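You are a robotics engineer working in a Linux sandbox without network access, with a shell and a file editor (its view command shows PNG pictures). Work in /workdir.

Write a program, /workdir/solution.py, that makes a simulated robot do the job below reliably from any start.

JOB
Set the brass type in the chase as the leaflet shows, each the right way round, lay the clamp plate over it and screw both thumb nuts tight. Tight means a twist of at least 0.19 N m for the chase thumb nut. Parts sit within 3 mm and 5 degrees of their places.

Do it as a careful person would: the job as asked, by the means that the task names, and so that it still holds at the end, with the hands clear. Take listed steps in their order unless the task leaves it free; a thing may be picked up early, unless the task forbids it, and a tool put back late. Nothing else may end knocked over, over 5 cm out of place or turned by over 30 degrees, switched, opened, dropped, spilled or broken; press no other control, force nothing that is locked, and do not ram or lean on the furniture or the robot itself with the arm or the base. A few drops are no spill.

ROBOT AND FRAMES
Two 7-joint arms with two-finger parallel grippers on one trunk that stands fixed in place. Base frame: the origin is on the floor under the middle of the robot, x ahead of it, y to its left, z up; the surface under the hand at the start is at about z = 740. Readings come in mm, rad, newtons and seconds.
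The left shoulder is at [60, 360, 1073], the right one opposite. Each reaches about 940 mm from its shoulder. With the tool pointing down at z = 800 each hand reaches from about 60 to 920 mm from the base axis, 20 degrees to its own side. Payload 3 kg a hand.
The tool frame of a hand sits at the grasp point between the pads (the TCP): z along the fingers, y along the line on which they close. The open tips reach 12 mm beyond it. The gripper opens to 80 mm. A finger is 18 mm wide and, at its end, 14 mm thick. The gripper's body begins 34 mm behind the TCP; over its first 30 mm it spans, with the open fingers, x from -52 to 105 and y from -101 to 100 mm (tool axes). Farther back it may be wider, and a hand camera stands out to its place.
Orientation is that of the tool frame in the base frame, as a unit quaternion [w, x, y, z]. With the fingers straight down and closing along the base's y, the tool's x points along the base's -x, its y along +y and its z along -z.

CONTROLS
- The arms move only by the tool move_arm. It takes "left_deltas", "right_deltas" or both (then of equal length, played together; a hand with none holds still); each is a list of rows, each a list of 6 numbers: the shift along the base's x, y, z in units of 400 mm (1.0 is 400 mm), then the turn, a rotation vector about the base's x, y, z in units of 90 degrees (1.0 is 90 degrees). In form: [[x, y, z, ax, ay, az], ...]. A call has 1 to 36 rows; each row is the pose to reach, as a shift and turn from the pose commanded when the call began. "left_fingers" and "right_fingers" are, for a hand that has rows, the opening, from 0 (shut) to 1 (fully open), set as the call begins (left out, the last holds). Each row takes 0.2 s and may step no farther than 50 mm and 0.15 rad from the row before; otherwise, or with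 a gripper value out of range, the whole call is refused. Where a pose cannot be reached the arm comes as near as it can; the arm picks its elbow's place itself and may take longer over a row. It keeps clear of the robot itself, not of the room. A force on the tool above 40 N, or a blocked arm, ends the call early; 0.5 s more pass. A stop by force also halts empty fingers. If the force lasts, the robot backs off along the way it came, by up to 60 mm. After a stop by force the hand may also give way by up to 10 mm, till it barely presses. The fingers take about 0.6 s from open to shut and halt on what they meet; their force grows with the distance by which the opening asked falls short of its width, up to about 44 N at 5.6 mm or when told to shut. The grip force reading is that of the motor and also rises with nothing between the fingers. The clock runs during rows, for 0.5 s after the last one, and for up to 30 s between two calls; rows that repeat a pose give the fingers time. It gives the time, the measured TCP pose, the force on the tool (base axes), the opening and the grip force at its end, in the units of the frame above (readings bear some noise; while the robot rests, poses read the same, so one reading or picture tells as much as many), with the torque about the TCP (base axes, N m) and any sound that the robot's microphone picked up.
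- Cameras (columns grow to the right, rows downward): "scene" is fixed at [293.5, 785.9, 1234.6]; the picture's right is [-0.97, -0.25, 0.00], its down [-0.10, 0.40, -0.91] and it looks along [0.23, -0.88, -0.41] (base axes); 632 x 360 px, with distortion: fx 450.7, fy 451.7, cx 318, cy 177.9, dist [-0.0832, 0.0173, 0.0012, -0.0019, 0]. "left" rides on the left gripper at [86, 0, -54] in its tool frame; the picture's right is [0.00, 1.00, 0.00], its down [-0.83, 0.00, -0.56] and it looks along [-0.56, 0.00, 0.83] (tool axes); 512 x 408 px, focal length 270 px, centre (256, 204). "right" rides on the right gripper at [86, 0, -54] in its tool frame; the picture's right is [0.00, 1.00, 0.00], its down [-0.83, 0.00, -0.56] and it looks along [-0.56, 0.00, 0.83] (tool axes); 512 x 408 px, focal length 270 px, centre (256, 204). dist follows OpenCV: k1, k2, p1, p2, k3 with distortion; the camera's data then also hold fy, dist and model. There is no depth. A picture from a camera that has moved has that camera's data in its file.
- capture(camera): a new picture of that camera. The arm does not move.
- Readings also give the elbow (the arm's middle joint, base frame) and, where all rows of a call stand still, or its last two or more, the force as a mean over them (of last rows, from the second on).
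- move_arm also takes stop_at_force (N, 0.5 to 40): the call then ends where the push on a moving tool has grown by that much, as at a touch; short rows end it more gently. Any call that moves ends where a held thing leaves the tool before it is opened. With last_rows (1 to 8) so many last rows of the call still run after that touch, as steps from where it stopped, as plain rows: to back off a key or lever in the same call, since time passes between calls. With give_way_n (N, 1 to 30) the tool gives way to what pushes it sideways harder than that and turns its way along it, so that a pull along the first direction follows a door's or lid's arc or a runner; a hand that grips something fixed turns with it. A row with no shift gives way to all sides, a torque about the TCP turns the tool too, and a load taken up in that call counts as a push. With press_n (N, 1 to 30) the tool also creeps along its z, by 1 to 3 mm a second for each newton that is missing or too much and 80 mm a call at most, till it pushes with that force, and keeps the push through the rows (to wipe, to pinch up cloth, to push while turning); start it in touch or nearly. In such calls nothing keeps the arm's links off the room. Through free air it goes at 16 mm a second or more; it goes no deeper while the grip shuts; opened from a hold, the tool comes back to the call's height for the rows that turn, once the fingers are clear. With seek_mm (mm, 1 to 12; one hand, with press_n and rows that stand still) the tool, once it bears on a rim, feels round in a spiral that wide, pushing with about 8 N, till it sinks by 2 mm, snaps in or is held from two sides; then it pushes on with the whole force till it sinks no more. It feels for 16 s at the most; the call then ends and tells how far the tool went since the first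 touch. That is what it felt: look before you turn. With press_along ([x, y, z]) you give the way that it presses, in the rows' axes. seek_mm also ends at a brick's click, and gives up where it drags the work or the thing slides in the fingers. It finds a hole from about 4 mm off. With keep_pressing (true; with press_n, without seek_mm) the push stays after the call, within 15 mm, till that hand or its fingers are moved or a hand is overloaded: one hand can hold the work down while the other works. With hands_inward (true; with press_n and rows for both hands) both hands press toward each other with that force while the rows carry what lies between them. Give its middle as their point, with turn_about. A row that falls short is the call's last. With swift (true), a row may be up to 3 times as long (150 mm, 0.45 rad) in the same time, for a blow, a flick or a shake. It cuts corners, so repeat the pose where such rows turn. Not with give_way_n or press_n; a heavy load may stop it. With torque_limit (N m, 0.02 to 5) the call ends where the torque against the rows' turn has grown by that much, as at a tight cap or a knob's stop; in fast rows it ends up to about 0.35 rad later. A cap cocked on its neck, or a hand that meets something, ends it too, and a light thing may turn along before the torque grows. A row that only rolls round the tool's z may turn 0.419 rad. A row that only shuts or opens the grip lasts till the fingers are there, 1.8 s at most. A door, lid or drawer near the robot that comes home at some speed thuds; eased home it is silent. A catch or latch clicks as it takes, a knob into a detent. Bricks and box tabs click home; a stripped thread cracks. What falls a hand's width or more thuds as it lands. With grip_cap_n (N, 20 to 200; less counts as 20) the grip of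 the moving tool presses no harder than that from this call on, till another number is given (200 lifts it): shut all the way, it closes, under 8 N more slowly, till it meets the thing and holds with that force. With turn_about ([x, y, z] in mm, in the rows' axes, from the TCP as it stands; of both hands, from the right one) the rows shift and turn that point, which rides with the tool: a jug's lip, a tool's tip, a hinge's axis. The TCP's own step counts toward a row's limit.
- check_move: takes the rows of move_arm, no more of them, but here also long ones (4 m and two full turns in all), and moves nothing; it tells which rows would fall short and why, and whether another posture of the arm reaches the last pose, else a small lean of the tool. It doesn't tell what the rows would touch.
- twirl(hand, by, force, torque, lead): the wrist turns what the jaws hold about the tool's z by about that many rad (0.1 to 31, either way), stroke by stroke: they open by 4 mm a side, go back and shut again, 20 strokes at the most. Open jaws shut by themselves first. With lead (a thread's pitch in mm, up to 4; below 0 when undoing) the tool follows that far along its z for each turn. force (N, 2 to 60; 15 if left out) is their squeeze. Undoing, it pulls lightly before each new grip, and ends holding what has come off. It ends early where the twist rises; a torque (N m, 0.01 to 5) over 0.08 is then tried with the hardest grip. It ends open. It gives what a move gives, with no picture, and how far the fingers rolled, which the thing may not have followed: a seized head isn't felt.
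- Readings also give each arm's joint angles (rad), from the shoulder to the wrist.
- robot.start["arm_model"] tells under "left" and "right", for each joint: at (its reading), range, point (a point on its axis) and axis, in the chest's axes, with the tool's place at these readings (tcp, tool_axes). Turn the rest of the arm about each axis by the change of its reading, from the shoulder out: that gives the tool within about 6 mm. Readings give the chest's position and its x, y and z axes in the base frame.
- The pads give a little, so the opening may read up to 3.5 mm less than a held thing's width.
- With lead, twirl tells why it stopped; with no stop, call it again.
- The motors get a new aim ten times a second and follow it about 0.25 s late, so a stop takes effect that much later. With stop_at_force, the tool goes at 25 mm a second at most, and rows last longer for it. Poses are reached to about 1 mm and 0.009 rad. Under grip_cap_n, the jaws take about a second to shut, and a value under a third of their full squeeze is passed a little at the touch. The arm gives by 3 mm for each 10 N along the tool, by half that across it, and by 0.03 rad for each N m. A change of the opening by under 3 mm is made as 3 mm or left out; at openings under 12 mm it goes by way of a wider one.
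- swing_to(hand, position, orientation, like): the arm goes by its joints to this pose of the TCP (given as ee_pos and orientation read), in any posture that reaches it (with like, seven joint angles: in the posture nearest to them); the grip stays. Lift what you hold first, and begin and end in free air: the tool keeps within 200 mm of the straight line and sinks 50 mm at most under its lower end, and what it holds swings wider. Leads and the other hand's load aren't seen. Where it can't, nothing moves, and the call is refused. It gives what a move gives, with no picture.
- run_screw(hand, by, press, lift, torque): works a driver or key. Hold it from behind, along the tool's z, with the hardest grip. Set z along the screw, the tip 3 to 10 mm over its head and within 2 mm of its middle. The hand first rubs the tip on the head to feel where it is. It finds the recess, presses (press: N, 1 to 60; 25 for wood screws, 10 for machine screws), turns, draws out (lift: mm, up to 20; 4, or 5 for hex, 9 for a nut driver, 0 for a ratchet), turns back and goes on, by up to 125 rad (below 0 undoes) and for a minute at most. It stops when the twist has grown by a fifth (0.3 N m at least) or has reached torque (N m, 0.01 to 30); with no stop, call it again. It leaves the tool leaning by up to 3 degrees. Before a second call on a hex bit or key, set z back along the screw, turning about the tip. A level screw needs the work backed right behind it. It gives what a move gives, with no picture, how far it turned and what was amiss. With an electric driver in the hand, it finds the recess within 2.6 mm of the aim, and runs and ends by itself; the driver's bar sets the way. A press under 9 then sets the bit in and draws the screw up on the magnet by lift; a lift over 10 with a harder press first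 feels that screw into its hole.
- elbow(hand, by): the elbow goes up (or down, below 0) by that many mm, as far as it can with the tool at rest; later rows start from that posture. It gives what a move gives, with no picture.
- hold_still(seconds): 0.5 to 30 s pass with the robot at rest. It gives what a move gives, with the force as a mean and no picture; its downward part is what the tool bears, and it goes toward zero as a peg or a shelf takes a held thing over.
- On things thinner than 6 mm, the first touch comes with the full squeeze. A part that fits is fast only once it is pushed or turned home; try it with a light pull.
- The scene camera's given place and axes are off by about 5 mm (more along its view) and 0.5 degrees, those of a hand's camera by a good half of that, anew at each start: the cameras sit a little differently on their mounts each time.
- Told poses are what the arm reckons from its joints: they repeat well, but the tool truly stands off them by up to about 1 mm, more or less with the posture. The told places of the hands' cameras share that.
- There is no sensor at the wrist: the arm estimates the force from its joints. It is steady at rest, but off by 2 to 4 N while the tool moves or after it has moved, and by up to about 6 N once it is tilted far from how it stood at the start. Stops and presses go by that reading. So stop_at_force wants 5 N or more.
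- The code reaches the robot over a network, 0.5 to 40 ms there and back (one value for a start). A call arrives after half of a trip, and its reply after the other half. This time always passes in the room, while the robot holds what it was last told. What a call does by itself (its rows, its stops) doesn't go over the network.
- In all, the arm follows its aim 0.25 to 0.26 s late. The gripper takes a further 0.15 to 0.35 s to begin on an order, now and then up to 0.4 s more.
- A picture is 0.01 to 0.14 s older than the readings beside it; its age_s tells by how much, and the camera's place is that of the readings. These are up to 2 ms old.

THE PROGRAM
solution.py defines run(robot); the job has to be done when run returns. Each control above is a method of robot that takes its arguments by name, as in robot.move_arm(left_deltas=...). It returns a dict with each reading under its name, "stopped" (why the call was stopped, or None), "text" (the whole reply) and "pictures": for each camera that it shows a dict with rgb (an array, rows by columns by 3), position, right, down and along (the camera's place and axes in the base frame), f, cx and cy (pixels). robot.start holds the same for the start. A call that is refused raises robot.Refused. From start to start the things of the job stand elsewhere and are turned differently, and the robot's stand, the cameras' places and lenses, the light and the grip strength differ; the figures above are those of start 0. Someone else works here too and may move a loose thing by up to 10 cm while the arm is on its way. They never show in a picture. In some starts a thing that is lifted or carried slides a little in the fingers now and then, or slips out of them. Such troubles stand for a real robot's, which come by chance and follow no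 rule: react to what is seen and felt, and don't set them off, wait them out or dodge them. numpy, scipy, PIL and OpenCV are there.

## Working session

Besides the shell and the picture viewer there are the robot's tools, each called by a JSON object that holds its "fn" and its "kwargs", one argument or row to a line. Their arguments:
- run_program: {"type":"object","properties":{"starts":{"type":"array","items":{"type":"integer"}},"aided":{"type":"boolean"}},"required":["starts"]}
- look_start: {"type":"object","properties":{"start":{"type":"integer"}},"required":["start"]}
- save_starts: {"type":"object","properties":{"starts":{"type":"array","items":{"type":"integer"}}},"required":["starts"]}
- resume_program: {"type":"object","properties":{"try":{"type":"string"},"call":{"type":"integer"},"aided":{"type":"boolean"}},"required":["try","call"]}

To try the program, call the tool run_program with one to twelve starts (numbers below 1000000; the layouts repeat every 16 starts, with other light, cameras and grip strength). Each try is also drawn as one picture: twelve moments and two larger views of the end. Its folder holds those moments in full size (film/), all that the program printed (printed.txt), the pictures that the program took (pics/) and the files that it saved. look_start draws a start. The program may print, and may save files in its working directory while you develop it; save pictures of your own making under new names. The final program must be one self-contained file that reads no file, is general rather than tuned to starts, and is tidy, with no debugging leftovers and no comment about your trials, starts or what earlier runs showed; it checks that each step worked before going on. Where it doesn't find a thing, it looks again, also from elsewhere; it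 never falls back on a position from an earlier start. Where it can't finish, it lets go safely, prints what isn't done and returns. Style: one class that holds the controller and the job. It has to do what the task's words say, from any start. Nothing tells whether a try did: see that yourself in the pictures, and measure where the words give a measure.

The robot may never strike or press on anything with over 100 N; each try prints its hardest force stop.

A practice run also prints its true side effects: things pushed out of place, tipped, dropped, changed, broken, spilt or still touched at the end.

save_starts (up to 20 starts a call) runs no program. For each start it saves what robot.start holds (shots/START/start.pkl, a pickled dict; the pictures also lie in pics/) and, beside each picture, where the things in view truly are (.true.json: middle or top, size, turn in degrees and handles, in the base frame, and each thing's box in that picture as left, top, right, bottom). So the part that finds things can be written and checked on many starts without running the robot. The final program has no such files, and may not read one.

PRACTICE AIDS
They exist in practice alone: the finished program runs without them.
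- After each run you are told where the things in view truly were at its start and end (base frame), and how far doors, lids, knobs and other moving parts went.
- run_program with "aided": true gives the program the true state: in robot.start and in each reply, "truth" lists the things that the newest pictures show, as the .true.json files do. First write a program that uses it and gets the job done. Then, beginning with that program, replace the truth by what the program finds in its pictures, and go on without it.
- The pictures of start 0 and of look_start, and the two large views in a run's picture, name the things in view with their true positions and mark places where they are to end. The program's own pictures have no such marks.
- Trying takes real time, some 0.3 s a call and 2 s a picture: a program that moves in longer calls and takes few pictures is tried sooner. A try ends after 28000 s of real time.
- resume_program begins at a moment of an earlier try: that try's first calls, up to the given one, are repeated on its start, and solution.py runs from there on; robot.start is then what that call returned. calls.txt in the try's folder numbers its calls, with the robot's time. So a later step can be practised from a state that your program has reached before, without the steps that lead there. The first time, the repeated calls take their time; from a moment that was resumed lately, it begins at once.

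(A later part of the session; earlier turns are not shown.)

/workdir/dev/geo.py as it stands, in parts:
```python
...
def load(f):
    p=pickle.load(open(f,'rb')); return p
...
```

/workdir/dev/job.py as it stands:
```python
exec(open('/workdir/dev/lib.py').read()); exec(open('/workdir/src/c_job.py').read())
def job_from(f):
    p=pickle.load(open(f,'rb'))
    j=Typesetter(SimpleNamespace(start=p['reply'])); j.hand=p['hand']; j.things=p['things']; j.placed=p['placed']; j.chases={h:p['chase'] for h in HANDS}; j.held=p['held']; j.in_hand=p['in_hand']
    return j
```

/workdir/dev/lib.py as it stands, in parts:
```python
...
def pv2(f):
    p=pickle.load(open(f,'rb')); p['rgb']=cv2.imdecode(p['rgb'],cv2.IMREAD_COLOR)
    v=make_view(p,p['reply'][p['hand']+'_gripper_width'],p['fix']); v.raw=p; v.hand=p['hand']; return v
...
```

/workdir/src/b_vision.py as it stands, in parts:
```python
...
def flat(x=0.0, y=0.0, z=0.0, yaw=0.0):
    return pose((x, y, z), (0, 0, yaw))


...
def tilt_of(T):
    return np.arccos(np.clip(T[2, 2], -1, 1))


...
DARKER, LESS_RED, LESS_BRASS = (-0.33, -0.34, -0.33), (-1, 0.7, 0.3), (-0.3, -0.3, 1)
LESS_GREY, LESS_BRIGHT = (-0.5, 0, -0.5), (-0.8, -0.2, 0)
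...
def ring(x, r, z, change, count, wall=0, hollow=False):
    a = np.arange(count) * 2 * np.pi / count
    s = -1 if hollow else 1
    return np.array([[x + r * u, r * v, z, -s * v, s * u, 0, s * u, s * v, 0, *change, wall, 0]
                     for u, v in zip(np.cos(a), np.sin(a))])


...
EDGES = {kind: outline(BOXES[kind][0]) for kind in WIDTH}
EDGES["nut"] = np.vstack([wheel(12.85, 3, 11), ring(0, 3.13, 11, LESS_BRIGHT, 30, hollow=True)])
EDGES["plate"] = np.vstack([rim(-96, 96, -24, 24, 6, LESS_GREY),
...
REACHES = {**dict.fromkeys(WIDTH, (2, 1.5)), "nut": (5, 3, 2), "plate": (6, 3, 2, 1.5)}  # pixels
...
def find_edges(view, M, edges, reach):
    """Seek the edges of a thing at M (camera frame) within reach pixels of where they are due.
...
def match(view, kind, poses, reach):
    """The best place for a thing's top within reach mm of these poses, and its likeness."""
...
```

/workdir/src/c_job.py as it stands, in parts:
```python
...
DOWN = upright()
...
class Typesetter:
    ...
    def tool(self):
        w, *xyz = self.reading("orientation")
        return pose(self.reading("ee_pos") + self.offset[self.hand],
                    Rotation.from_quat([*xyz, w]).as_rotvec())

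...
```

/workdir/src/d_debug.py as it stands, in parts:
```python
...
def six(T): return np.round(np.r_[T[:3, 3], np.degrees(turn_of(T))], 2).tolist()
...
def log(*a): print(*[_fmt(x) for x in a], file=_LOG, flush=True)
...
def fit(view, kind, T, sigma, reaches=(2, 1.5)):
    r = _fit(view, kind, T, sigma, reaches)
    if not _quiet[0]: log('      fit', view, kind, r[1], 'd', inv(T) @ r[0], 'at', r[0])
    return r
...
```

```bash
cd /workdir && cat > dev/t_b.py <<'E'
exec(open('/workdir/dev/job.py').read())
E=EDGES['nut']; groups={'lower':E[:60],'topnear':E[60:120],'topfar':E[120:180],'hole':E[180:]}
for d,ns in (('021_start2',(71,72,73)),('017_start0',(64,65,66)),('021_start7',(63,64)),('021_start6',(103,104,105))):
    H=pv2(f'runs/{d}/v{ns[1]:03d}.pkl').raw['in_hand']
    for n in ns:
        v=pv2(f'runs/{d}/v{n:03d}.pkl'); p=v.raw
        M=inv(v.eye)@p['tool']@H
        print(d,n,p['held'])
        for g,e in groups.items():
            f,due=find_edges(v,M,e,2); r=f(M)
            print('   ',g,due,len(r),np.round(r,1).tolist())
E
python3 dev/t_b.py
```

```text
021_start2 71 nut 1
    lower 20 20 [0.5, 0.1, 0.7, 0.4, -0.1, 0.7, 0.4, -0.4, 0.7, 0.1, -0.2, 0.4, -0.1, -0.3, 0.3, 0.2, -0.2, 0.2, 0.0, -0.6]
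    topnear 16 16 [0.1, -0.1, -0.9, 0.1, -0.2, -1.1, -0.5, -0.3, -0.5, -0.1, -0.8, -1.1, -0.1, -0.7, -1.1, 0.4]
    topfar 19 19 [0.5, 0.4, 0.9, 0.6, 0.8, 1.0, 0.7, 0.7, 1.3, 1.1, 0.2, 0.2, 0.6, 0.2, 0.2, 0.3, 0.5, 0.2, 0.6]
    hole 30 30 [1.4, 1.4, 1.2, 1.1, 1.0, 0.8, 0.5, 0.2, -0.4, -0.7, -0.7, -0.8, -0.9, -1.0, -1.1, -1.2, -1.0, -0.8, -0.7, -0.6, -0.4, -0.1, 0.3, 0.8, 1.3, 1.4, 1.3, 1.4, 1.3, 1.5]
021_start2 72 nut 1
    lower 20 20 [-1.2, -1.5, -1.2, -0.7, -1.2, -0.9, -0.4, -0.9, -0.8, 0.2, -0.5, -0.4, 0.1, -0.1, 0.1, 0.8, 0.2, 0.6, -0.5, 1.5]
    topnear 16 16 [-2.1, -1.0, -2.0, -1.4, -1.1, -1.6, -1.4, -0.7, -1.1, -1.0, -0.4, -1.0, -0.4, 0.5, 0.2, 1.2]
    topfar 20 18 [1.9, 1.0, 1.5, 1.2, 1.1, 1.3, 1.4, 0.6, 0.5, 0.7, -0.7, 1.5, 1.1, 1.7, -0.3, 2.1, 1.6, 1.8]
    hole 30 28 [1.1, 1.3, 1.5, 1.6, 1.8, 2.0, 1.7, 1.2, 0.8, 0.4, 0.0, -0.4, -0.7, -0.8, -0.8, -1.1, -1.3, -1.4, -1.5, -1.5, -1.4, -1.2, -0.8, -0.4, -0.0, 0.1, 0.5, 0.7]
021_start2 73 nut 1
    lower 19 19 [-0.5, -0.5, -0.0, -0.4, -0.6, 0.2, -0.4, -0.7, 0.5, -0.2, -0.3, 0.3, -0.2, -0.2, 0.6, 0.1, -0.0, 0.7, 0.2]
    topnear 16 16 [-1.4, -0.6, -1.3, -1.3, -0.8, -1.0, -1.3, -0.7, -0.9, -1.0, -0.4, -1.1, -0.9, 0.2, -0.1, 0.5]
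    topfar 19 17 [2.0, 1.1, 1.7, 1.5, 1.4, 1.8, 1.8, 1.0, 1.3, 1.4, 0.0, 0.9, 1.3, 1.8, 1.7, 1.8, 2.0]
    hole 30 30 [1.1, 1.1, 1.2, 1.2, 1.2, 1.3, 1.3, 1.2, 0.7, 0.3, 0.2, -0.0, -0.2, -0.4, -0.7, -0.8, -0.7, -0.7, -0.8, -0.8, -0.8, -0.7, -0.5, -0.2, 0.1, 0.4, 0.4, 0.5, 0.7, 1.1]
017_start0 64 nut 2
    lower 18 18 [-0.9, -1.9, -1.2, -1.1, -1.9, -1.0, -1.3, -1.6, -1.0, -1.4, -0.7, -0.1, -0.3, -1.0, -0.6, -1.0, -1.5, -1.0]
    topnear 15 7 [-1.1, -0.9, -1.5, -1.2, -1.9, -2.1, -0.0]
    topfar 18 12 [0.8, 1.4, 1.6, 1.4, 1.6, 1.5, 1.3, 1.9, 2.0, 2.1, 2.1, 2.0]
    hole 30 30 [0.2, 0.3, 0.5, 0.6, 0.8, 1.0, 1.1, 1.1, 1.0, 0.7, 0.3, 0.1, -0.0, -0.2, -0.2, -0.3, -0.7, -0.7, -0.8, -0.9, -1.0, -1.0, -1.0, -0.9, -0.7, -0.6, -0.4, -0.0, -0.1, 0.2]
017_start0 65 nut 2
    lower 19 19 [0.8, 0.5, 0.5, 0.9, 0.4, 0.6, 0.8, 0.2, -1.1, -1.8, 0.6, 0.2, 0.7, 0.6, 0.2, 0.7, 0.8, 0.2, 0.7]
    topnear 15 15 [0.2, -0.8, -0.2, -0.1, -0.7, -0.1, 0.1, -0.5, -0.4, -0.2, -0.8, -0.3, -0.3, -0.5, 0.0]
    topfar 19 17 [0.5, -0.0, 1.8, -1.8, 0.2, 0.6, 0.2, 0.2, 0.1, -0.1, 0.3, -0.2, 0.1, 0.5, -0.1, 0.0, 0.3]
    hole 30 30 [-1.8, -1.7, -1.7, -1.7, -1.6, -1.3, -1.0, -0.7, 0.2, 0.9, 1.2, 1.2, 1.2, 1.5, 1.6, 1.7, 1.8, 1.6, 1.5, 1.4, 1.3, 0.8, 0.4, -0.3, -0.8, -1.2, -1.4, -1.4, -1.6, -1.8]
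017_start0 66 nut 2
    lower 18 18 [0.7, 0.4, 0.2, 0.6, -0.2, -0.1, 0.3, -0.2, -0.1, -0.4, 0.4, 0.8, 1.0, 0.4, 0.5, 1.2, 0.1, 0.5]
    topnear 15 15 [-0.1, -0.9, -0.5, -0.2, -1.1, -0.8, -0.3, -1.0, -0.2, 0.1, -0.7, -0.2, 0.4, -0.6, -0.2]
    topfar 19 17 [0.0, -0.3, 1.7, -0.4, 0.2, -0.1, 0.2, 0.3, 0.2, 0.0, 0.5, 0.5, 0.8, 0.9, 0.5, 0.6, 0.8]
    hole 30 30 [-1.6, -1.4, -1.3, -1.1, -1.0, -0.6, -0.2, 0.4, 1.0, 1.6, 1.7, 1.5, 1.6, 1.6, 1.7, 1.6, 1.3, 1.2, 1.0, 0.7, 0.4, -0.1, -0.8, -1.1, -1.4, -1.6, -1.7, -1.7, -1.6, -1.6]
021_start7 63 nut 1
    lower 20 20 [0.9, 0.9, 1.6, 1.0, 0.8, 1.5, 0.9, 0.6, 1.1, 1.0, 0.8, 1.4, 0.8, 0.5, 1.1, 0.7, 0.0, 0.7, 0.4, -0.2]
    topnear 16 16 [1.2, 0.5, 0.2, 0.7, 0.3, 0.0, 0.5, 0.7, 0.2, 0.8, 0.2, -0.5, 0.3, 0.2, -0.3, 0.3]
    topfar 18 18 [-0.7, -0.8, -0.2, -0.7, -0.4, -0.3, -0.3, 0.0, 0.3, -1.1, -1.1, -0.7, -1.0, -0.6, -0.4, -0.7, -1.1, -0.8]
    hole 30 20 [2.0, 1.7, 1.6, 1.2, 0.3, -0.2, -1.1, -1.8, -2.1, -2.1, -2.1, -2.0, -2.0, -1.8, -1.4, -1.1, -0.3, 0.6, 1.3, 2.1]
021_start7 64 nut 1
    lower 19 17 [-0.9, -1.8, -1.2, -1.6, -1.3, -1.9, -1.7, -1.8, -2.0, -1.4, -2.1, -1.9, -1.3, -1.7, -1.6, -1.2, -0.7]
    topnear 16 7 [-2.0, -1.5, -1.4, 0.3, -1.8, -1.0, -1.0]
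    topfar 19 8 [2.1, 2.0, 1.7, 1.4, 0.8, 0.5, 1.6, 2.0]
    hole 30 30 [-0.7, -0.6, -0.5, -0.5, -0.4, -0.3, -0.0, 0.1, 0.4, 0.6, 0.7, 0.6, 0.7, 0.8, 0.9, 0.8, 0.9, 0.6, 0.7, 0.6, 0.4, 0.3, 0.2, 0.1, -0.2, -0.3, -0.4, -0.5, -0.6, -0.7]
021_start6 103 nut 3
    lower 18 18 [1.0, 0.0, 0.1, 0.3, -0.6, -0.3, -0.5, -1.0, -0.9, -0.5, -0.8, -0.3, -0.5, -0.5, 0.0, -0.2, -1.7, -0.7]
    topnear 15 9 [-0.7, -1.3, -1.2, -1.2, -0.2, -0.3, -0.8, -0.5, 0.3]
    topfar 18 18 [0.7, 0.6, 0.4, 0.1, 0.2, 0.6, 0.6, 0.8, 1.0, 1.2, 0.8, 0.4, 1.5, 0.8, -1.8, 0.9, 0.4, 0.6]
    hole 30 30 [0.2, 0.0, -0.2, -0.2, -0.2, -0.3, -0.6, -0.8, -0.8, -0.6, -0.2, -0.0, 0.1, 0.1, 0.3, 0.6, 0.5, 0.5, 0.4, 0.5, 0.4, 0.4, 0.2, 0.1, 0.2, 0.1, 0.1, 0.2, 0.2, 0.2]
021_start6 104 nut 3
    lower 19 19 [1.5, 1.2, 0.5, 0.9, 0.8, 0.5, 0.9, 0.5, 0.1, 0.9, 0.4, 0.2, 1.0, 0.3, 0.4, 1.2, 1.1, 1.0, 1.5]
    topnear 15 10 [-1.7, -1.3, -1.2, 0.1, -1.9, -1.9, 1.1, 0.4, 0.3, -0.9]
    topfar 19 19 [-1.8, -1.0, -1.2, -1.5, -1.4, -1.1, -0.9, -0.4, -0.9, -0.1, 0.2, -0.2, -0.5, -0.1, -1.2, -1.5, -0.8, -1.3, -1.0]
    hole 30 30 [1.6, 1.6, 1.4, 1.3, 1.2, 1.1, 0.6, -0.0, -0.3, -0.7, -0.9, -1.0, -0.8, -1.1, -1.1, -1.0, -1.1, -1.2, -1.1, -1.1, -1.1, -1.0, -1.0, -0.9, -0.1, 0.8, 1.1, 1.3, 1.3, 1.6]
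021_start6 105 nut 3
    lower 18 13 [-0.9, -0.9, -1.5, -1.3, -1.4, -1.8, -1.8, -1.7, -2.1, -1.8, -1.8, -2.1, -2.1]
    topnear 15 10 [-2.0, -0.7, -0.2, 0.0, 1.8, -1.5, -1.5, 1.5, -0.8, 2.0]
    topfar 18 6 [1.8, 2.0, 1.4, 1.3, 1.8, 1.5]
    hole 30 30 [-1.9, -2.0, -2.1, -2.0, -2.0, -2.0, -1.8, -1.7, -1.1, -0.4, 0.0, 0.5, 0.9, 1.0, 1.4, 1.5, 1.6, 1.7, 1.8, 1.8, 1.7, 1.7, 0.7, -0.1, -0.5, -1.1, -1.3, -1.5, -1.7, -1.7]
```

```bash
cd /workdir && cat > dev/t_b.py <<'E'
exec(open('/workdir/dev/job.py').read())
from scipy.optimize import least_squares
import re
data=[]
for d in sorted(glob.glob('runs/01[67]*')+glob.glob('runs/021*')):
    seen=set()
    for l in open(d+'/log.txt'):
        m=re.match(r'\s+fit view(\d+) nut ([\d.]+) d \[.*?\] at (\[.*?\])',l)
        if m and float(m[2])>0.75 and m[1] not in seen:
            seen.add(m[1])
            v=pv2(f'{d}/v{int(m[1]):03d}.pkl'); x=eval(m[3]); p=v.raw
            if not p['truth']: continue
            t=min([t for t in p['truth'] if 'nut' in t['name']],key=lambda t:norm(np.array(t['centre'])-x[:3]),default=None)
            if t is None or t['tilt']>0: continue
            T=flat(*x[:3]); z=t['centre'][2]-5.5+(p['chase'][2,3]-740)
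            for _ in range(2): T,s=fit(v,'nut',T,(2,2,2,0,0,0),(4,2))
            data.append((v,T,bool(p['held'])))
print(len(data),sum(h for *_,h in data))
def model(q):
    rl,zl,rn,zn,rf,zf,rh=q
    lower=ring(0,rl,zl,LESS_BRASS,60); lower[:,6:9]=0,0,-1
    return [lower,ring(0,rn,zn,LESS_BRIGHT,60,wall=1),ring(0,rf,zf,LESS_BRASS,60,wall=-1),ring(0,rh,11,LESS_BRIGHT,30,hollow=True)]
q0=np.array([12.85,3,12.85,11,12.85,11,3.13])
for sel in (True,False):
  rows=[]
  for v,T,h in data:
    if h!=sel: continue
    M=inv(v.eye)@T
    fs=[find_edges(v,M,e,3)[0] for e in model(q0)]
    def res(x):
        # x: shift(2) of all, dz near, dz far, dz lower, hole scale
        B=M@flat(x[0],x[1],x[2])
        return np.concatenate([fs[0](B@flat(z=x[3])),fs[1](B@flat(z=x[4])),fs[2](B@flat(z=x[5])),fs[3](B),[x[2]*1.0]])
    r=least_squares(res,np.zeros(6),loss='cauchy',f_scale=.7)
    rows.append(r.x)
  rows=np.array(rows); print('held' if sel else 'free',np.median(rows,0),rows.std(0))
  print(rows[:,3:].T.round(1))
E
python3 dev/t_b.py
```

```text
90 40
held [ 0.13 -0.24  0.31 -0.51 -0.67 -0.7 ] [0.47 0.58 0.96 1.19 0.41 0.27]
[[-0.5 -0.3 -0.5 -0.3 -0.6 -0.7 -0.6 -0.5 -0.6 -0.2 -0.  -0.1 -0.8 -0.8 -0.3 -0.4 -0.2 -0.  -0.7 -0.7 -0.6 -0.5 -0.3 -0.1  1.7  6.8 -0.2 -0.1 -0.  -0.6 -0.6 -0.6 -0.6 -0.7 -0.5 -0.5 -0.5 -0.5 -0.6
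  -0.5]
 [-0.8 -0.7 -0.8 -0.6 -0.8 -0.8 -0.9 -0.8 -0.9 -0.5 -0.5 -0.5 -0.9 -0.9 -0.6 -0.7 -0.5 -0.4 -0.8 -0.8 -0.8 -0.7 -0.6 -0.5  0.8  0.9 -0.6 -0.5 -0.4 -0.9  0.   0.1 -0.9 -0.8  0.2 -0.8 -0.8 -0.8 -0.8
  -0.6]
 [-0.7 -0.7 -1.  -0.6 -0.7 -0.9 -0.6 -0.6 -0.5 -0.9 -0.9 -0.8 -0.6 -0.7 -0.7 -1.  -1.  -1.  -0.6 -0.7 -0.7 -0.8 -0.8 -0.7 -1.6 -1.8 -0.8 -1.1 -1.1 -0.5 -0.6 -0.6 -0.5 -0.5 -0.7 -0.6 -0.6 -0.6 -0.6
  -0.8]]
free [ 0.11 -0.02  0.05 -0.52 -0.95 -0.63] [0.25 0.37 0.73 0.71 1.51 0.2 ]
[[-0.3 -0.5 -0.2 -0.3 -0.4 -0.8 -1.  -0.3 -0.5 -0.5 -0.5 -0.5 -0.5 -0.7 -0.7 -0.4 -0.5 -0.3 -0.6 -0.5 -0.6 -0.2 -0.5 -0.7 -0.7 -0.6 -0.3 -0.7 -0.4 -0.4 -0.1  0.   4.3 -0.4 -1.  -0.5 -0.7 -0.8 -0.6
  -0.6 -0.7 -0.7 -0.8 -0.6 -0.8 -0.5 -0.6 -0.6 -0.6 -0.5]
 [-0.6 -0.7 -0.6 -0.7 -0.6 -1.2 -1.  -0.7 -1.3 -1.  -1.  -1.2 -0.9 -1.  -1.1 -0.7 -0.9 -0.6 -1.1 -1.  -1.  -0.6 -0.7 -1.3 -1.  -1.  -0.7 -0.6 -0.6 -0.8 -0.6  0.   9.7 -0.7 -1.1 -0.7 -1.4 -1.1 -0.9
  -1.5 -1.  -1.6 -1.  -1.  -1.4 -1.  -1.  -1.  -0.8 -0.9]
 [-0.4 -0.7 -0.3 -1.  -0.7 -0.9 -0.7 -1.1 -0.6 -0.6 -1.1 -0.6 -0.6 -0.6 -0.6 -1.1 -0.8 -0.8 -0.7 -0.7 -0.6 -0.5 -0.7 -0.6 -0.6 -0.8 -0.5 -0.9 -0.4 -0.8 -0.9 -1.  -1.3 -0.6 -0.8 -0.9 -0.6 -0.6 -0.5
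  -0.6 -0.5 -0.5 -0.6 -0.6 -0.6 -0.6 -0.5 -0.5 -0.6 -0.6]]
```

```bash
cd /workdir && sed -i 's/wheel(12.85, 3, 11)/wheel(12.85, 2.45, 10.3)/' src/b_vision.py && cat > dev/t_c.py <<'E'
exec(open('/workdir/dev/job.py').read())
for d in sorted(glob.glob('runs/01[67]*')+glob.glob('runs/021*')):
    H=None
    for f in sorted(glob.glob(d+'/v*.pkl')):
        p=pickle.load(open(f,'rb'))
        if not (p.get('held') or '').startswith('nut'): H=None; continue
        v=pv2(f); tool=p['tool']
        if H is None: H=p['in_hand']
        t=min([t for t in p['truth'] if 'nut' in t['name']],key=lambda t:norm(np.array(t['centre'])-tool[:3,3]))
        before=tool@H; jaw=abs(H[1,:3]).round()
        B,_=match(v,'nut',[before],8)
        F,s=fit(v,'nut',B,(3,3,3,*(0.005+.15*jaw)),REACHES['nut'])
        P,s2=fit(v,'nut',before,(*2*jaw[:2],3,0,0,0),(8,)+REACHES['nut'])
        print(f[5:],'truth tilt',t['tilt'],'tool',round(np.degrees(tilt_of(tool@DOWN))),'free %.2f'%s,six(inv(before)@F),'plain %.2f'%s2,six(inv(before)@P)[:3],'z vs truth',round(P[2,3]+5.5-t['centre'][2]-(p['chase'][2,3]-740),1))
E
python3 dev/t_c.py
```

```text
016_start1/v064.pkl truth tilt 0 tool 0 free 1.00 [-0.63  0.22  0.12  0.14  0.42 -0.  ] plain 1.00 [-0.    0.21  0.54] z vs truth 0.0
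016_start1/v065.pkl truth tilt 0 tool 0 free 0.96 [-0.59  0.16 -0.9  -0.02  0.33  0.  ] plain 0.96 [-0.    0.19 -0.5 ] z vs truth 0.7
016_start1/v066.pkl truth tilt 4 tool 4 free 0.99 [-0.75  0.19 -0.76 -0.02  0.63  0.  ] plain 0.98 [ 0.    0.23 -0.29] z vs truth -0.1
016_start1/v067.pkl truth tilt 3 tool 4 free 0.95 [-0.58 -0.12 -0.06 -0.01 -0.23 -0.  ] plain 0.98 [-0.   -0.09  0.41] z vs truth 0.9
016_start1/v068.pkl truth tilt 2 tool 3 free 0.96 [-0.53 -0.47 -0.52 -0.07 -0.53 -0.  ] plain 0.94 [-0.   -0.42 -0.03] z vs truth 0.1
016_start1/v069.pkl truth tilt 2 tool 3 free 0.96 [-0.31  0.03 -0.3  -0.04 -1.1  -0.  ] plain 0.92 [0.   0.06 0.12] z vs truth 0.0
016_start1/v070.pkl truth tilt 1 tool 3 free 0.96 [ 0.05 -0.26 -0.43 -0.01 -2.2  -0.  ] plain 0.86 [ 0.   -0.24 -0.08] z vs truth 0.3
016_start1/v071.pkl truth tilt 3 tool 6 free 0.98 [-0.5  -0.1  -0.47 -0.03 -2.26 -0.  ] plain 0.79 [ 0.   -0.02  0.28] z vs truth 0.6
016_start1/v072.pkl truth tilt 2 tool 6 free 0.95 [-0.27 -0.2  -0.17 -0.02 -3.22 -0.  ] plain 0.68 [ 0.   -0.14  0.58] z vs truth 0.8
016_start1/v073.pkl truth tilt 1 tool 6 free 0.95 [ 0.25 -0.15 -0.1  -0.05 -4.2  -0.  ] plain 0.63 [ 0.   -0.12  0.43] z vs truth 1.1
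016_start1/v074.pkl truth tilt 1 tool 6 free 0.96 [ 0.23 -0.2  -0.25 -0.06 -5.21 -0.  ] plain 0.54 [ 0.   -0.16  0.49] z vs truth 0.2
016_start1/v075.pkl truth tilt 3 tool 9 free 1.00 [ 0.82 -0.35 -0.69  0.05 -6.25  0.  ] plain 0.67 [ 0.   -0.37 -0.35] z vs truth 0.1
016_start1/v078.pkl truth tilt 0 tool 0 free 1.00 [-0.49 -0.09 -0.16  0.05 -0.56  0.  ] plain 0.99 [ 0.   -0.09  0.33] z vs truth 0.7
016_start1/v079.pkl truth tilt 0 tool 1 free 0.95 [-1.43  0.16 -0.51 -0.06  0.81  0.  ] plain 0.93 [0.   0.23 0.43] z vs truth 0.2
016_start1/v080.pkl truth tilt 3 tool 3 free 0.93 [-1.4  -0.23 -0.12 -0.02  0.74  0.  ] plain 0.92 [ 0.   -0.18  0.81] z vs truth 1.0
016_start1/v081.pkl truth tilt 2 tool 3 free 0.95 [-0.44  0.03 -0.3  -0.1  -0.32 -0.  ] plain 0.93 [0.   0.08 0.08] z vs truth 0.7
016_start1/v082.pkl truth tilt 1 tool 3 free 0.93 [-0.98 -0.27 -0.11 -0.08 -0.74 -0.  ] plain 0.89 [-0.   -0.21  0.73] z vs truth 0.7
016_start1/v083.pkl truth tilt 1 tool 2 free 0.94 [-0.9  -0.15 -0.12 -0.02 -0.95 -0.  ] plain 0.93 [ 0.   -0.11  0.7 ] z vs truth 0.7
016_start1/v084.pkl truth tilt 3 tool 5 free 0.95 [-1.27  0.1  -0.33 -0.07 -1.51 -0.  ] plain 0.87 [0.   0.19 0.83] z vs truth 0.8
016_start1/v088.pkl truth tilt 0 tool 0 free 1.00 [ 0.67 -0.   -0.36 -0.01 -0.1  -0.  ] plain 1.00 [ 0.   -0.01  0.1 ] z vs truth 0.0
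016_start1/v089.pkl truth tilt 0 tool 0 free 0.96 [ 1.14 -0.22  0.26 -0.09  0.7   0.  ] plain 0.96 [ 0.   -0.23  1.23] z vs truth 0.7
016_start1/v090.pkl truth tilt 5 tool 5 free 1.00 [ 0.42  0.2  -0.23 -0.09  0.67  0.  ] plain 1.00 [-0.    0.21  0.2 ] z vs truth 0.2
017_start0/v064.pkl truth tilt 0 tool 0 free 1.00 [-0.77  0.37 -0.1   0.06  0.61 -0.  ] plain 1.00 [-0.    0.36  0.34] z vs truth 0.4
017_start0/v065.pkl truth tilt 0 tool 0 free 0.93 [-0.94 -0.02  0.51  0.    0.55 -0.  ] plain 0.93 [-0.   -0.01  1.07] z vs truth 0.6
017_start0/v066.pkl truth tilt 3 tool 3 free 0.96 [-0.81  0.3   0.55 -0.01  0.54  0.  ] plain 0.96 [-0.    0.3   1.03] z vs truth 0.7
017_start0/v067.pkl truth tilt 2 tool 3 free 0.98 [-0.76 -0.28  0.23  0.04  0.22 -0.  ] plain 0.96 [-0.   -0.28  0.71] z vs truth 0.8
017_start0/v071.pkl truth tilt 0 tool 0 free 0.96 [-1.03  0.26 -0.06 -0.11  0.79  0.  ] plain 0.96 [0.   0.28 0.56] z vs truth -0.1
017_start0/v072.pkl truth tilt 1 tool 0 free 0.92 [-0.26  0.46 -2.34 -0.11  0.92  0.  ] plain 0.91 [ 0.    0.46 -2.24] z vs truth 0.0
017_start0/v073.pkl truth tilt 1 tool 0 free 0.94 [-0.88  0.03 -2.14 -0.07  1.04  0.  ] plain 0.94 [-0.    0.05 -1.62] z vs truth 0.4
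017_start5/v055.pkl truth tilt 0 tool 0 free 0.95 [-0.52 -0.06 -0.35  0.05 -0.09  0.  ] plain 0.97 [-0.   -0.06  0.04] z vs truth 0.3
017_start5/v056.pkl truth tilt 0 tool 0 free 0.93 [ 0.06  0.3  -0.25 -0.07  0.2   0.  ] plain 0.92 [-0.    0.31 -0.32] z vs truth 0.2
017_start5/v057.pkl truth tilt 0 tool 0 free 0.97 [-0.52  0.14  0.22 -0.02  0.22  0.  ] plain 0.95 [0.   0.13 0.57] z vs truth 0.7
021_start2/v065.pkl truth tilt 0 tool 0 free 0.99 [ 0.57  0.18  0.16 -0.07 -0.24 -0.  ] plain 0.99 [0.   0.21 0.51] z vs truth -0.1
021_start2/v066.pkl truth tilt 0 tool 0 free 0.94 [ 0.49 -0.3   0.12  0.01  0.15 -0.  ] plain 0.92 [ 0.   -0.29  0.46] z vs truth -0.5
021_start2/v067.pkl truth tilt 4 tool 4 free 1.00 [ 0.93 -0.69  0.37  0.   -0.16  0.  ] plain 1.00 [-0.   -0.67  0.97] z vs truth 0.1
021_start2/v071.pkl truth tilt 0 tool 0 free 1.00 [ 0.58 -0.05 -0.11 -0.06 -0.35 -0.  ] plain 1.00 [-0.   -0.04  0.25] z vs truth 0.9
021_start2/v072.pkl truth tilt 0 tool 0 free 0.98 [ 0.23  0.68 -0.18 -0.07  0.39  0.  ] plain 0.98 [0.   0.68 0.05] z vs truth 0.8
021_start2/v073.pkl truth tilt 0 tool 0 free 0.98 [ 0.48  0.31 -0.36 -0.08  0.46  0.  ] plain 1.00 [0.   0.32 0.07] z vs truth 0.7
021_start2/v074.pkl truth tilt 0 tool 3 free 0.99 [-2.67 -0.42 -1.39 -0.11  4.29  0.  ] plain 0.84 [ 0.   -0.37 -2.68] z vs truth -0.1
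021_start2/v075.pkl truth tilt 3 tool 7 free 0.99 [-4.9   0.03 -3.86  0.23  5.37 -0.01] plain 0.37 [ 0.   -0.14  1.2 ] z vs truth 5.7
021_start2/v079.pkl truth tilt 0 tool 0 free 0.94 [ 0.48 -0.28  0.48 -0.04  0.11  0.  ] plain 0.94 [ 0.   -0.27  0.8 ] z vs truth 0.9
021_start2/v080.pkl truth tilt 0 tool 0 free 0.98 [ 0.91 -0.25 -0.14 -0.05  0.28  0.  ] plain 0.96 [ 0.   -0.22  0.51] z vs truth 0.9
021_start2/v081.pkl truth tilt 0 tool 0 free 0.98 [ 0.5   0.03  0.52 -0.07  0.34  0.  ] plain 0.98 [-0.    0.06  0.91] z vs truth 0.5
021_start2/v082.pkl truth tilt 0 tool 4 free 0.96 [ 0.02 -0.28 -0.1  -0.05  4.55  0.  ] plain 0.77 [-0.   -0.27  0.7 ] z vs truth 0.0
021_start5/v079.pkl truth tilt 0 tool 0 free 0.99 [ 0.83 -0.43 -0.3  -0.06 -0.07 -0.  ] plain 0.99 [-0.   -0.42  0.28] z vs truth 1.0
021_start5/v089.pkl truth tilt 0 tool 0 free 1.00 [ 1.49  0.13 -0.66  0.02 -0.43  0.  ] plain 1.00 [-0.    0.1   0.36] z vs truth 1.6
021_start5/v090.pkl truth tilt 1 tool 1 free 0.98 [ 0.35  0.15 -1.29 -0.08  0.33  0.  ] plain 0.96 [-0.    0.15 -0.98] z vs truth 0.7
021_start5/v091.pkl truth tilt 1 tool 1 free 0.99 [ 1.07 -0.55 -0.95 -0.06  0.42  0.  ] plain 0.99 [ 0.   -0.55 -0.06] z vs truth 0.7
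021_start5/v095.pkl truth tilt 0 tool 31 free 0.96 [-1.01  0.12  2.16  0.02 -0.36  0.  ] plain 0.84 [-0.    0.14  0.01] z vs truth -0.8
021_start5/v096.pkl truth tilt 0 tool 31 free 0.90 [-0.08 -0.16  1.48  0.   -0.39  0.  ] plain 0.93 [-0.   -0.16  1.19] z vs truth 0.3
021_start5/v099.pkl truth tilt 0 tool 0 free 0.99 [-0.27  0.14  0.5  -0.15 -0.22 -0.  ] plain 0.99 [-0.    0.16  0.27] z vs truth -0.1
021_start5/v100.pkl truth tilt 0 tool 0 free 0.90 [ 0.24 -0.49  1.18 -0.08  0.03 -0.  ] plain 0.92 [ 0.   -0.47  1.37] z vs truth 0.6
021_start5/v101.pkl truth tilt 0 tool 0 free 0.96 [-0.24  0.13  0.81 -0.08  0.52  0.  ] plain 0.94 [0.   0.14 0.72] z vs truth -0.4
021_start6/v086.pkl truth tilt 0 tool 0 free 0.96 [ 0.92  0.28  0.01  0.02 -0.51  0.  ] plain 0.98 [0.   0.28 0.59] z vs truth 1.1
021_start6/v087.pkl truth tilt 0 tool 0 free 0.87 [ 0.99 -0.1   0.19 -0.07  0.3   0.  ] plain 0.86 [ 0.   -0.08  0.88] z vs truth 1.2
021_start6/v088.pkl truth tilt 0 tool 0 free 0.90 [ 0.9   0.16 -0.47 -0.05 -0.27  0.  ] plain 0.88 [-0.    0.18  0.12] z vs truth -0.3
021_start6/v092.pkl truth tilt 0 tool 0 free 1.00 [ 1.48  0.28  0.09  0.04 -0.75  0.  ] plain 1.00 [0.   0.26 1.05] z vs truth 0.6
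021_start6/v102.pkl truth tilt 0 tool 0 free 0.94 [ 0.26  0.41  0.37  0.04 -0.6   0.  ] plain 0.95 [0.   0.4  0.49] z vs truth 0.3
021_start6/v103.pkl truth tilt 0 tool 0 free 0.89 [ 0.57 -0.11 -0.02 -0.02  0.25  0.  ] plain 0.88 [-0.   -0.12  0.4 ] z vs truth -0.2
021_start6/v104.pkl truth tilt 4 tool 4 free 0.94 [ 0.72  0.09  0.52  0.03 -0.51 -0.  ] plain 0.94 [0.   0.08 0.96] z vs truth -0.2
021_start6/v105.pkl truth tilt 1 tool 4 free 0.88 [-1.82 -0.26  0.56  0.11  3.85 -0.  ] plain 0.80 [ 0.   -0.31 -0.28] z vs truth -0.8
021_start6/v106.pkl truth tilt 4 tool 7 free 0.96 [-1.18 -0.1  -0.14 -0.1   3.81  0.  ] plain 0.73 [-0.   -0.1  -0.44] z vs truth -0.3
021_start7/v057.pkl truth tilt 0 tool 0 free 1.00 [ 0.81 -0.21  0.15 -0.05 -0.44 -0.  ] plain 1.00 [ 0.   -0.23  0.66] z vs truth 0.7
021_start7/v058.pkl truth tilt 0 tool 1 free 0.93 [ 1.32  0.13 -0.4  -0.1  -0.19 -0.  ] plain 0.93 [-0.   0.1  0.5] z vs truth 0.3
021_start7/v059.pkl truth tilt 0 tool 1 free 0.93 [ 1.11 -0.01  0.3  -0.11 -0.13 -0.  ] plain 0.93 [-0.   -0.03  1.06] z vs truth 1.0
021_start7/v063.pkl truth tilt 0 tool 0 free 1.00 [ 0.51 -0.11  0.15 -0.09 -0.44 -0.  ] plain 1.00 [-0.   -0.1   0.45] z vs truth 0.6
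021_start7/v064.pkl truth tilt 0 tool 0 free 0.98 [-0.39  0.14 -0.48 -0.08  0.28  0.  ] plain 0.98 [-0.    0.17 -0.72] z vs truth -0.8
021_start7/v065.pkl truth tilt 3 tool 3 free 1.00 [ 0.66  0.31  0.13 -0.08 -0.05 -0.  ] plain 0.99 [0.   0.3  0.59] z vs truth 0.7
```

```bash
cd /workdir && for r in runs/01[67]* runs/021*; do grep -A7 "bring.* 13.80" $r/log.txt | grep -- "->\|inspect" | cut -c1-100 | sed "s|^|$r|"; done; python3 - <<'E'
import pickle,glob
for d in sorted(glob.glob('/workdir/runs/01[67]*')+glob.glob('/workdir/runs/021*')):
    out=[]
    for f in sorted(glob.glob(d+'/v*.pkl')):
        p=pickle.load(open(f,'rb'))
        for t in p['truth'] or []:
            if 'clamp plate'==t['name'] and p['held']!='plate' and p['chase'] is not None and abs(t['centre'][0]-p['chase'][0,3])<10:
                out.append((f[-7:-4],t['foot_top_z'][0],t['tilt']))
    print(d[-11:],out[:3],out[-1:])
E
```

```text
runs/016_start1      -> True [-0.17, 0.78, 16.24, -0.24, -0.04, 0.29] (-0.20 -0.30 -2.20)
runs/016_start1[313 c221 left] inspect plate view61 [0.0, 0.3, 15.8, 0.0, 0.0, 0.0]
runs/016_start1      -> True [-0.25, 0.82, 16.56, 0.27, 0.01, 0.03]
runs/017_start0      -> True [-0.26, -0.26, 16.57, 0.12, -0.0, 0.01] (0.80 -0.90 -2.10)
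runs/017_start0[315 c223 right] inspect plate view61 [0.0, 0.12, 15.8, 0.0, 0.0, 0.0]
runs/017_start0      -> True [-0.06, -0.5, 16.62, -0.01, -0.07, 0.04]
runs/017_start5      -> False [0.26, 0.09, 17.59, -0.13, -0.36, -0.26] (-0.90 -2.60 -0.50)
runs/017_start5[249 c180 left] inspect plate view52 [0.0, 0.06, 15.8, 0.0, 0.0, 0.0]
runs/017_start5      -> True [0.17, 0.02, 16.49, -0.05, -0.02, -0.45]
runs/021_start2      -> True [-0.37, 0.07, 17.34, 0.02, -0.2, 0.13] (0.00 -0.60 -2.90)
runs/021_start2[285 c216 left] inspect plate view62 [0.0, 0.15, 15.8, 0.0, 0.0, 0.0]
runs/021_start2      -> True [-0.76, 0.54, 16.53, 0.05, 0.08, 0.15]
runs/021_start5      -> True [0.16, 0.9, 18.11, -0.08, -0.04, 0.1] (-3.20 -1.70 -3.30)
runs/021_start5[388 c283 left] inspect plate view76 [0.0, 0.07, 15.8, 0.0, 0.0, 0.0]
runs/021_start5      -> True [0.58, 0.63, 16.39, 0.42, -0.08, 0.01]
runs/021_start6      -> True [0.38, 0.0, 17.98, -0.17, -0.09, -0.5] (-1.30 0.30 -4.00)
runs/021_start6[367 c276 left] inspect plate view74 [0.0, 0.28, 15.8, 0.0, 0.0, 0.0]
runs/021_start6      -> False [0.41, 0.1, 18.53, -0.33, 0.01, -0.49]
runs/021_start6      -> True [0.4, 0.85, 16.38, -0.15, 0.07, 0.06] (-2.10 -0.70 -3.20)
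runs/021_start6[398 c306 left] inspect plate view83 [0.0, 0.27, 15.8, 0.0, 0.0, 0.0]
runs/021_start6      -> True [-0.12, 0.77, 16.72, 0.81, 0.07, -0.01]
runs/021_start7      -> True [0.32, -0.01, 16.62, 0.27, -0.08, 0.24] (-0.30 0.90 -4.30)
runs/021_start7[254 c187 left] inspect plate view54 [0.0, 0.24, 15.8, 0.0, 0.0, 0.0]
runs/021_start7      -> True [-0.19, -0.06, 16.64, -0.45, 0.03, 0.02]
/016_start0 [] []
/016_start1 [('061', 756.0, 0), ('062', 756.0, 0), ('063', 756.0, 0)] [('091', 756.0, 0)]
/016_start2 [] []
/016_start3 [] []
/016_start4 [] []
/016_start5 [] []
/017_start0 [('061', 756.0, 0), ('062', 756.0, 0), ('063', 756.0, 0)] [('075', 756.0, 0)]
/017_start5 [('052', 756.0, 0), ('053', 756.0, 0), ('054', 756.0, 0)] [('058', 756.0, 0)]
021_start14 [] []
/021_start2 [('062', 756.0, 0), ('063', 756.0, 0), ('064', 756.0, 0)] [('083', 756.0, 0)]
/021_start3 [] []
/021_start5 [('076', 756.0, 0), ('077', 756.0, 0), ('078', 756.0, 0)] [('102', 756.0, 0)]
/021_start6 [('074', 758.0, 0), ('075', 758.0, 0), ('076', 758.0, 0)] [('107', 756.0, 0)]
/021_start7 [('054', 756.0, 0), ('055', 756.0, 0), ('056', 756.0, 0)] [('066', 756.0, 0)]
```

```bash
cd /workdir && cat build.sh && wc -l src/*.py && cat src/a_head.py | cut -c1-200
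```

```text
#!/bin/bash
cd /workdir
cat src/a_head.py src/b_vision.py src/c_job.py > solution.py
if [ "$1" != final ]; then echo "TEST = ${1:-None}" >> solution.py; cat src/d_debug.py >> solution.py; fi
python3 -m py_compile solution.py && wc -l solution.py
   65 src/a_head.py
  537 src/b_vision.py
  878 src/c_job.py
  116 src/d_debug.py
 1596 total
"""Set the brass type in the chase, lay the clamp plate over it and screw both thumb nuts tight.

Lengths are in mm, angles in rad, and poses are 4 x 4 matrices. A part's frame lies in the middle
of its underside, with x along the row of type, y away from the chase's red stripe and z up.
"""
from functools import partial
from itertools import islice, product
from types import SimpleNamespace

import cv2
import numpy as np
from numpy.linalg import inv, norm
from scipy.spatial import KDTree
from scipy.spatial.transform import Rotation

# The parts. ROW is the leaflet's order, from the chase's +x end on, with every face upright.
ROW = ("sprig", "T", "E", "A", "tea")
WIDTH = {"sprig": 25.8, "T": 18.8, "E": 16.8, "A": 20.8, "tea": 23.8, "N": 22.4, "S": 15.0}
FACE = 23.1  # height of a piece of type
FLOOR, WALL, POCKET = 10.0, 14.5, 54.6  # the chase's pocket: floor, top of its wall, half length
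SEAT, STUD, STUD_TIP = 15.8, 78.0, 29.0  # underside of the clamped plate; place and top of a stud
LEAD = 1.0  # of the studs' thread
TIGHT = 0.19  # N m
TABLE = 740.0  # roughly; each hand measures it on the chase

# The faces of the type as seen from above: outlines in tenths of a mm, parted by ";".
GLYPHS = {
    "sprig": """
        -110,72 -111,69 -75,22 -7,14 -5,-24 -8,-26 -36,6 -107,18 -112,17 -112,14 -76,-34 -8,-41 -6,-44
        -6,-89 -4,-92 6,-91 7,-67 10,-64 73,-58 77,-56 112,-13 112,-8 107,-6 41,-16 33,-19 8,-47 7,-13
        10,-10 77,-2 109,39 112,47 70,43 36,37 11,8 8,7 8,36 23,57 24,65 5,92 -4,91 -24,65 -24,60 -6,37
        -7,30 -10,31 -37,62""",
    "T": """
        -72,93 -75,87 -78,31 -74,27 -68,27 -63,30 -54,54 -40,72 -22,78 -18,78 -16,74 -16,-67 -23,-76
        -48,-80 -52,-85 -50,-91 -46,-94 50,-93 52,-88 50,-80 24,-76 19,-73 16,-67 16,75 18,78 24,78
        42,72 54,56 64,30 74,27 78,31 74,91 70,94""",
    "E": """
        -54,92 -58,42 -54,38 -46,38 -40,59 -29,74 -8,80 14,80 16,78 17,11 15,8 -4,7 -11,10 -20,18 -24,40
        -33,40 -36,35 -34,-38 -30,-40 -25,-38 -21,-22 -12,-8 0,-6 15,-6 17,-10 16,-64 13,-76 8,-79
        -11,-80 -30,-76 -40,-70 -48,-58 -56,-29 -66,-27 -68,-37 -64,-92 66,-92 68,-89 66,-82 47,-76
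        42,-66 41,22 43,70 50,78 66,81 68,84 68,91 31,94""",
    "A": """
        6,43 12,35 28,-10 28,-14 24,-16 -11,-16 -15,-13 ; -6,93 -13,80 -65,-68 -72,-77 -86,-80 -89,-85
        -88,-91 -84,-94 -18,-94 -14,-90 -14,-82 -17,-80 -30,-77 -34,-71 -33,-61 -22,-34 -18,-31 31,-31
        36,-34 40,-45 43,-65 38,-74 21,-81 20,-91 24,-93 85,-93 89,-88 88,-80 72,-74 59,-57 6,89 2,94""",
    "tea": """
        16,7 20,8 38,-6 29,-8 18,-6 15,-2 ; -14,6 -14,-2 -18,-6 -37,-7 -42,-4 -22,9 -18,10 ; 98,71 92,75
        58,75 54,80 54,90 49,94 28,92 25,88 25,78 22,75 -19,75 -22,78 -23,89 -26,93 -48,94 -52,90 -53,78
        -56,75 -94,74 -98,70 -98,55 -95,50 -56,50 -53,46 -50,34 -41,30 -54,20 -97,5 -104,0 -103,-6
        -92,-19 -88,-21 -76,-20 -70,-31 -54,-34 -57,-38 -86,-63 -90,-68 -88,-76 -75,-86 -68,-85 -50,-68
        -23,-48 -21,-44 -22,-34 -19,-33 -14,-38 -15,-78 -10,-87 0,-93 31,-94 36,-87 40,-74 36,-70 19,-68
        15,-64 15,-36 21,-32 26,-34 28,-45 36,-56 62,-80 72,-86 80,-86 86,-82 94,-74 92,-66 66,-46
        58,-34 62,-32 72,-32 78,-21 88,-22 93,-20 102,-9 103,-2 97,3 56,18 45,26 42,30 54,34 54,44 58,49
        90,48 98,50 100,56""",
    "N": """
        -95,91 -95,81 -77,78 -66,70 -66,-88 -64,-92 -50,-93 -43,-84 49,68 53,64 52,-67 44,-75 21,-78
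        18,-81 18,-88 23,-92 95,-89 96,-82 94,-78 72,-74 68,-70 66,-64 66,66 68,72 74,78 94,80 96,84
        94,92 29,92 -49,-35 -53,-32 -53,65 -51,72 -46,77 -27,80 -25,84 -25,90 -29,94 -86,93""",
    "S": """
        -50,92 -52,89 -52,44 -49,33 -42,33 -38,35 -30,59 -22,70 -2,79 12,79 22,74 29,64 30,49 27,39
        19,29 0,19 -34,5 -52,-12 -60,-32 -58,-58 -52,-72 -38,-86 -16,-94 12,-93 37,-84 42,-85 49,-93
        56,-92 60,-88 59,-28 55,-23 50,-23 44,-26 42,-42 36,-58 26,-70 14,-77 -8,-79 -16,-76 -26,-67
        -32,-54 -30,-39 -22,-27 -6,-16 30,-1 38,4 48,17 56,37 55,56 50,71 39,84 30,90 18,94 -8,93 -30,84
        -36,85 -42,92""",
}
```

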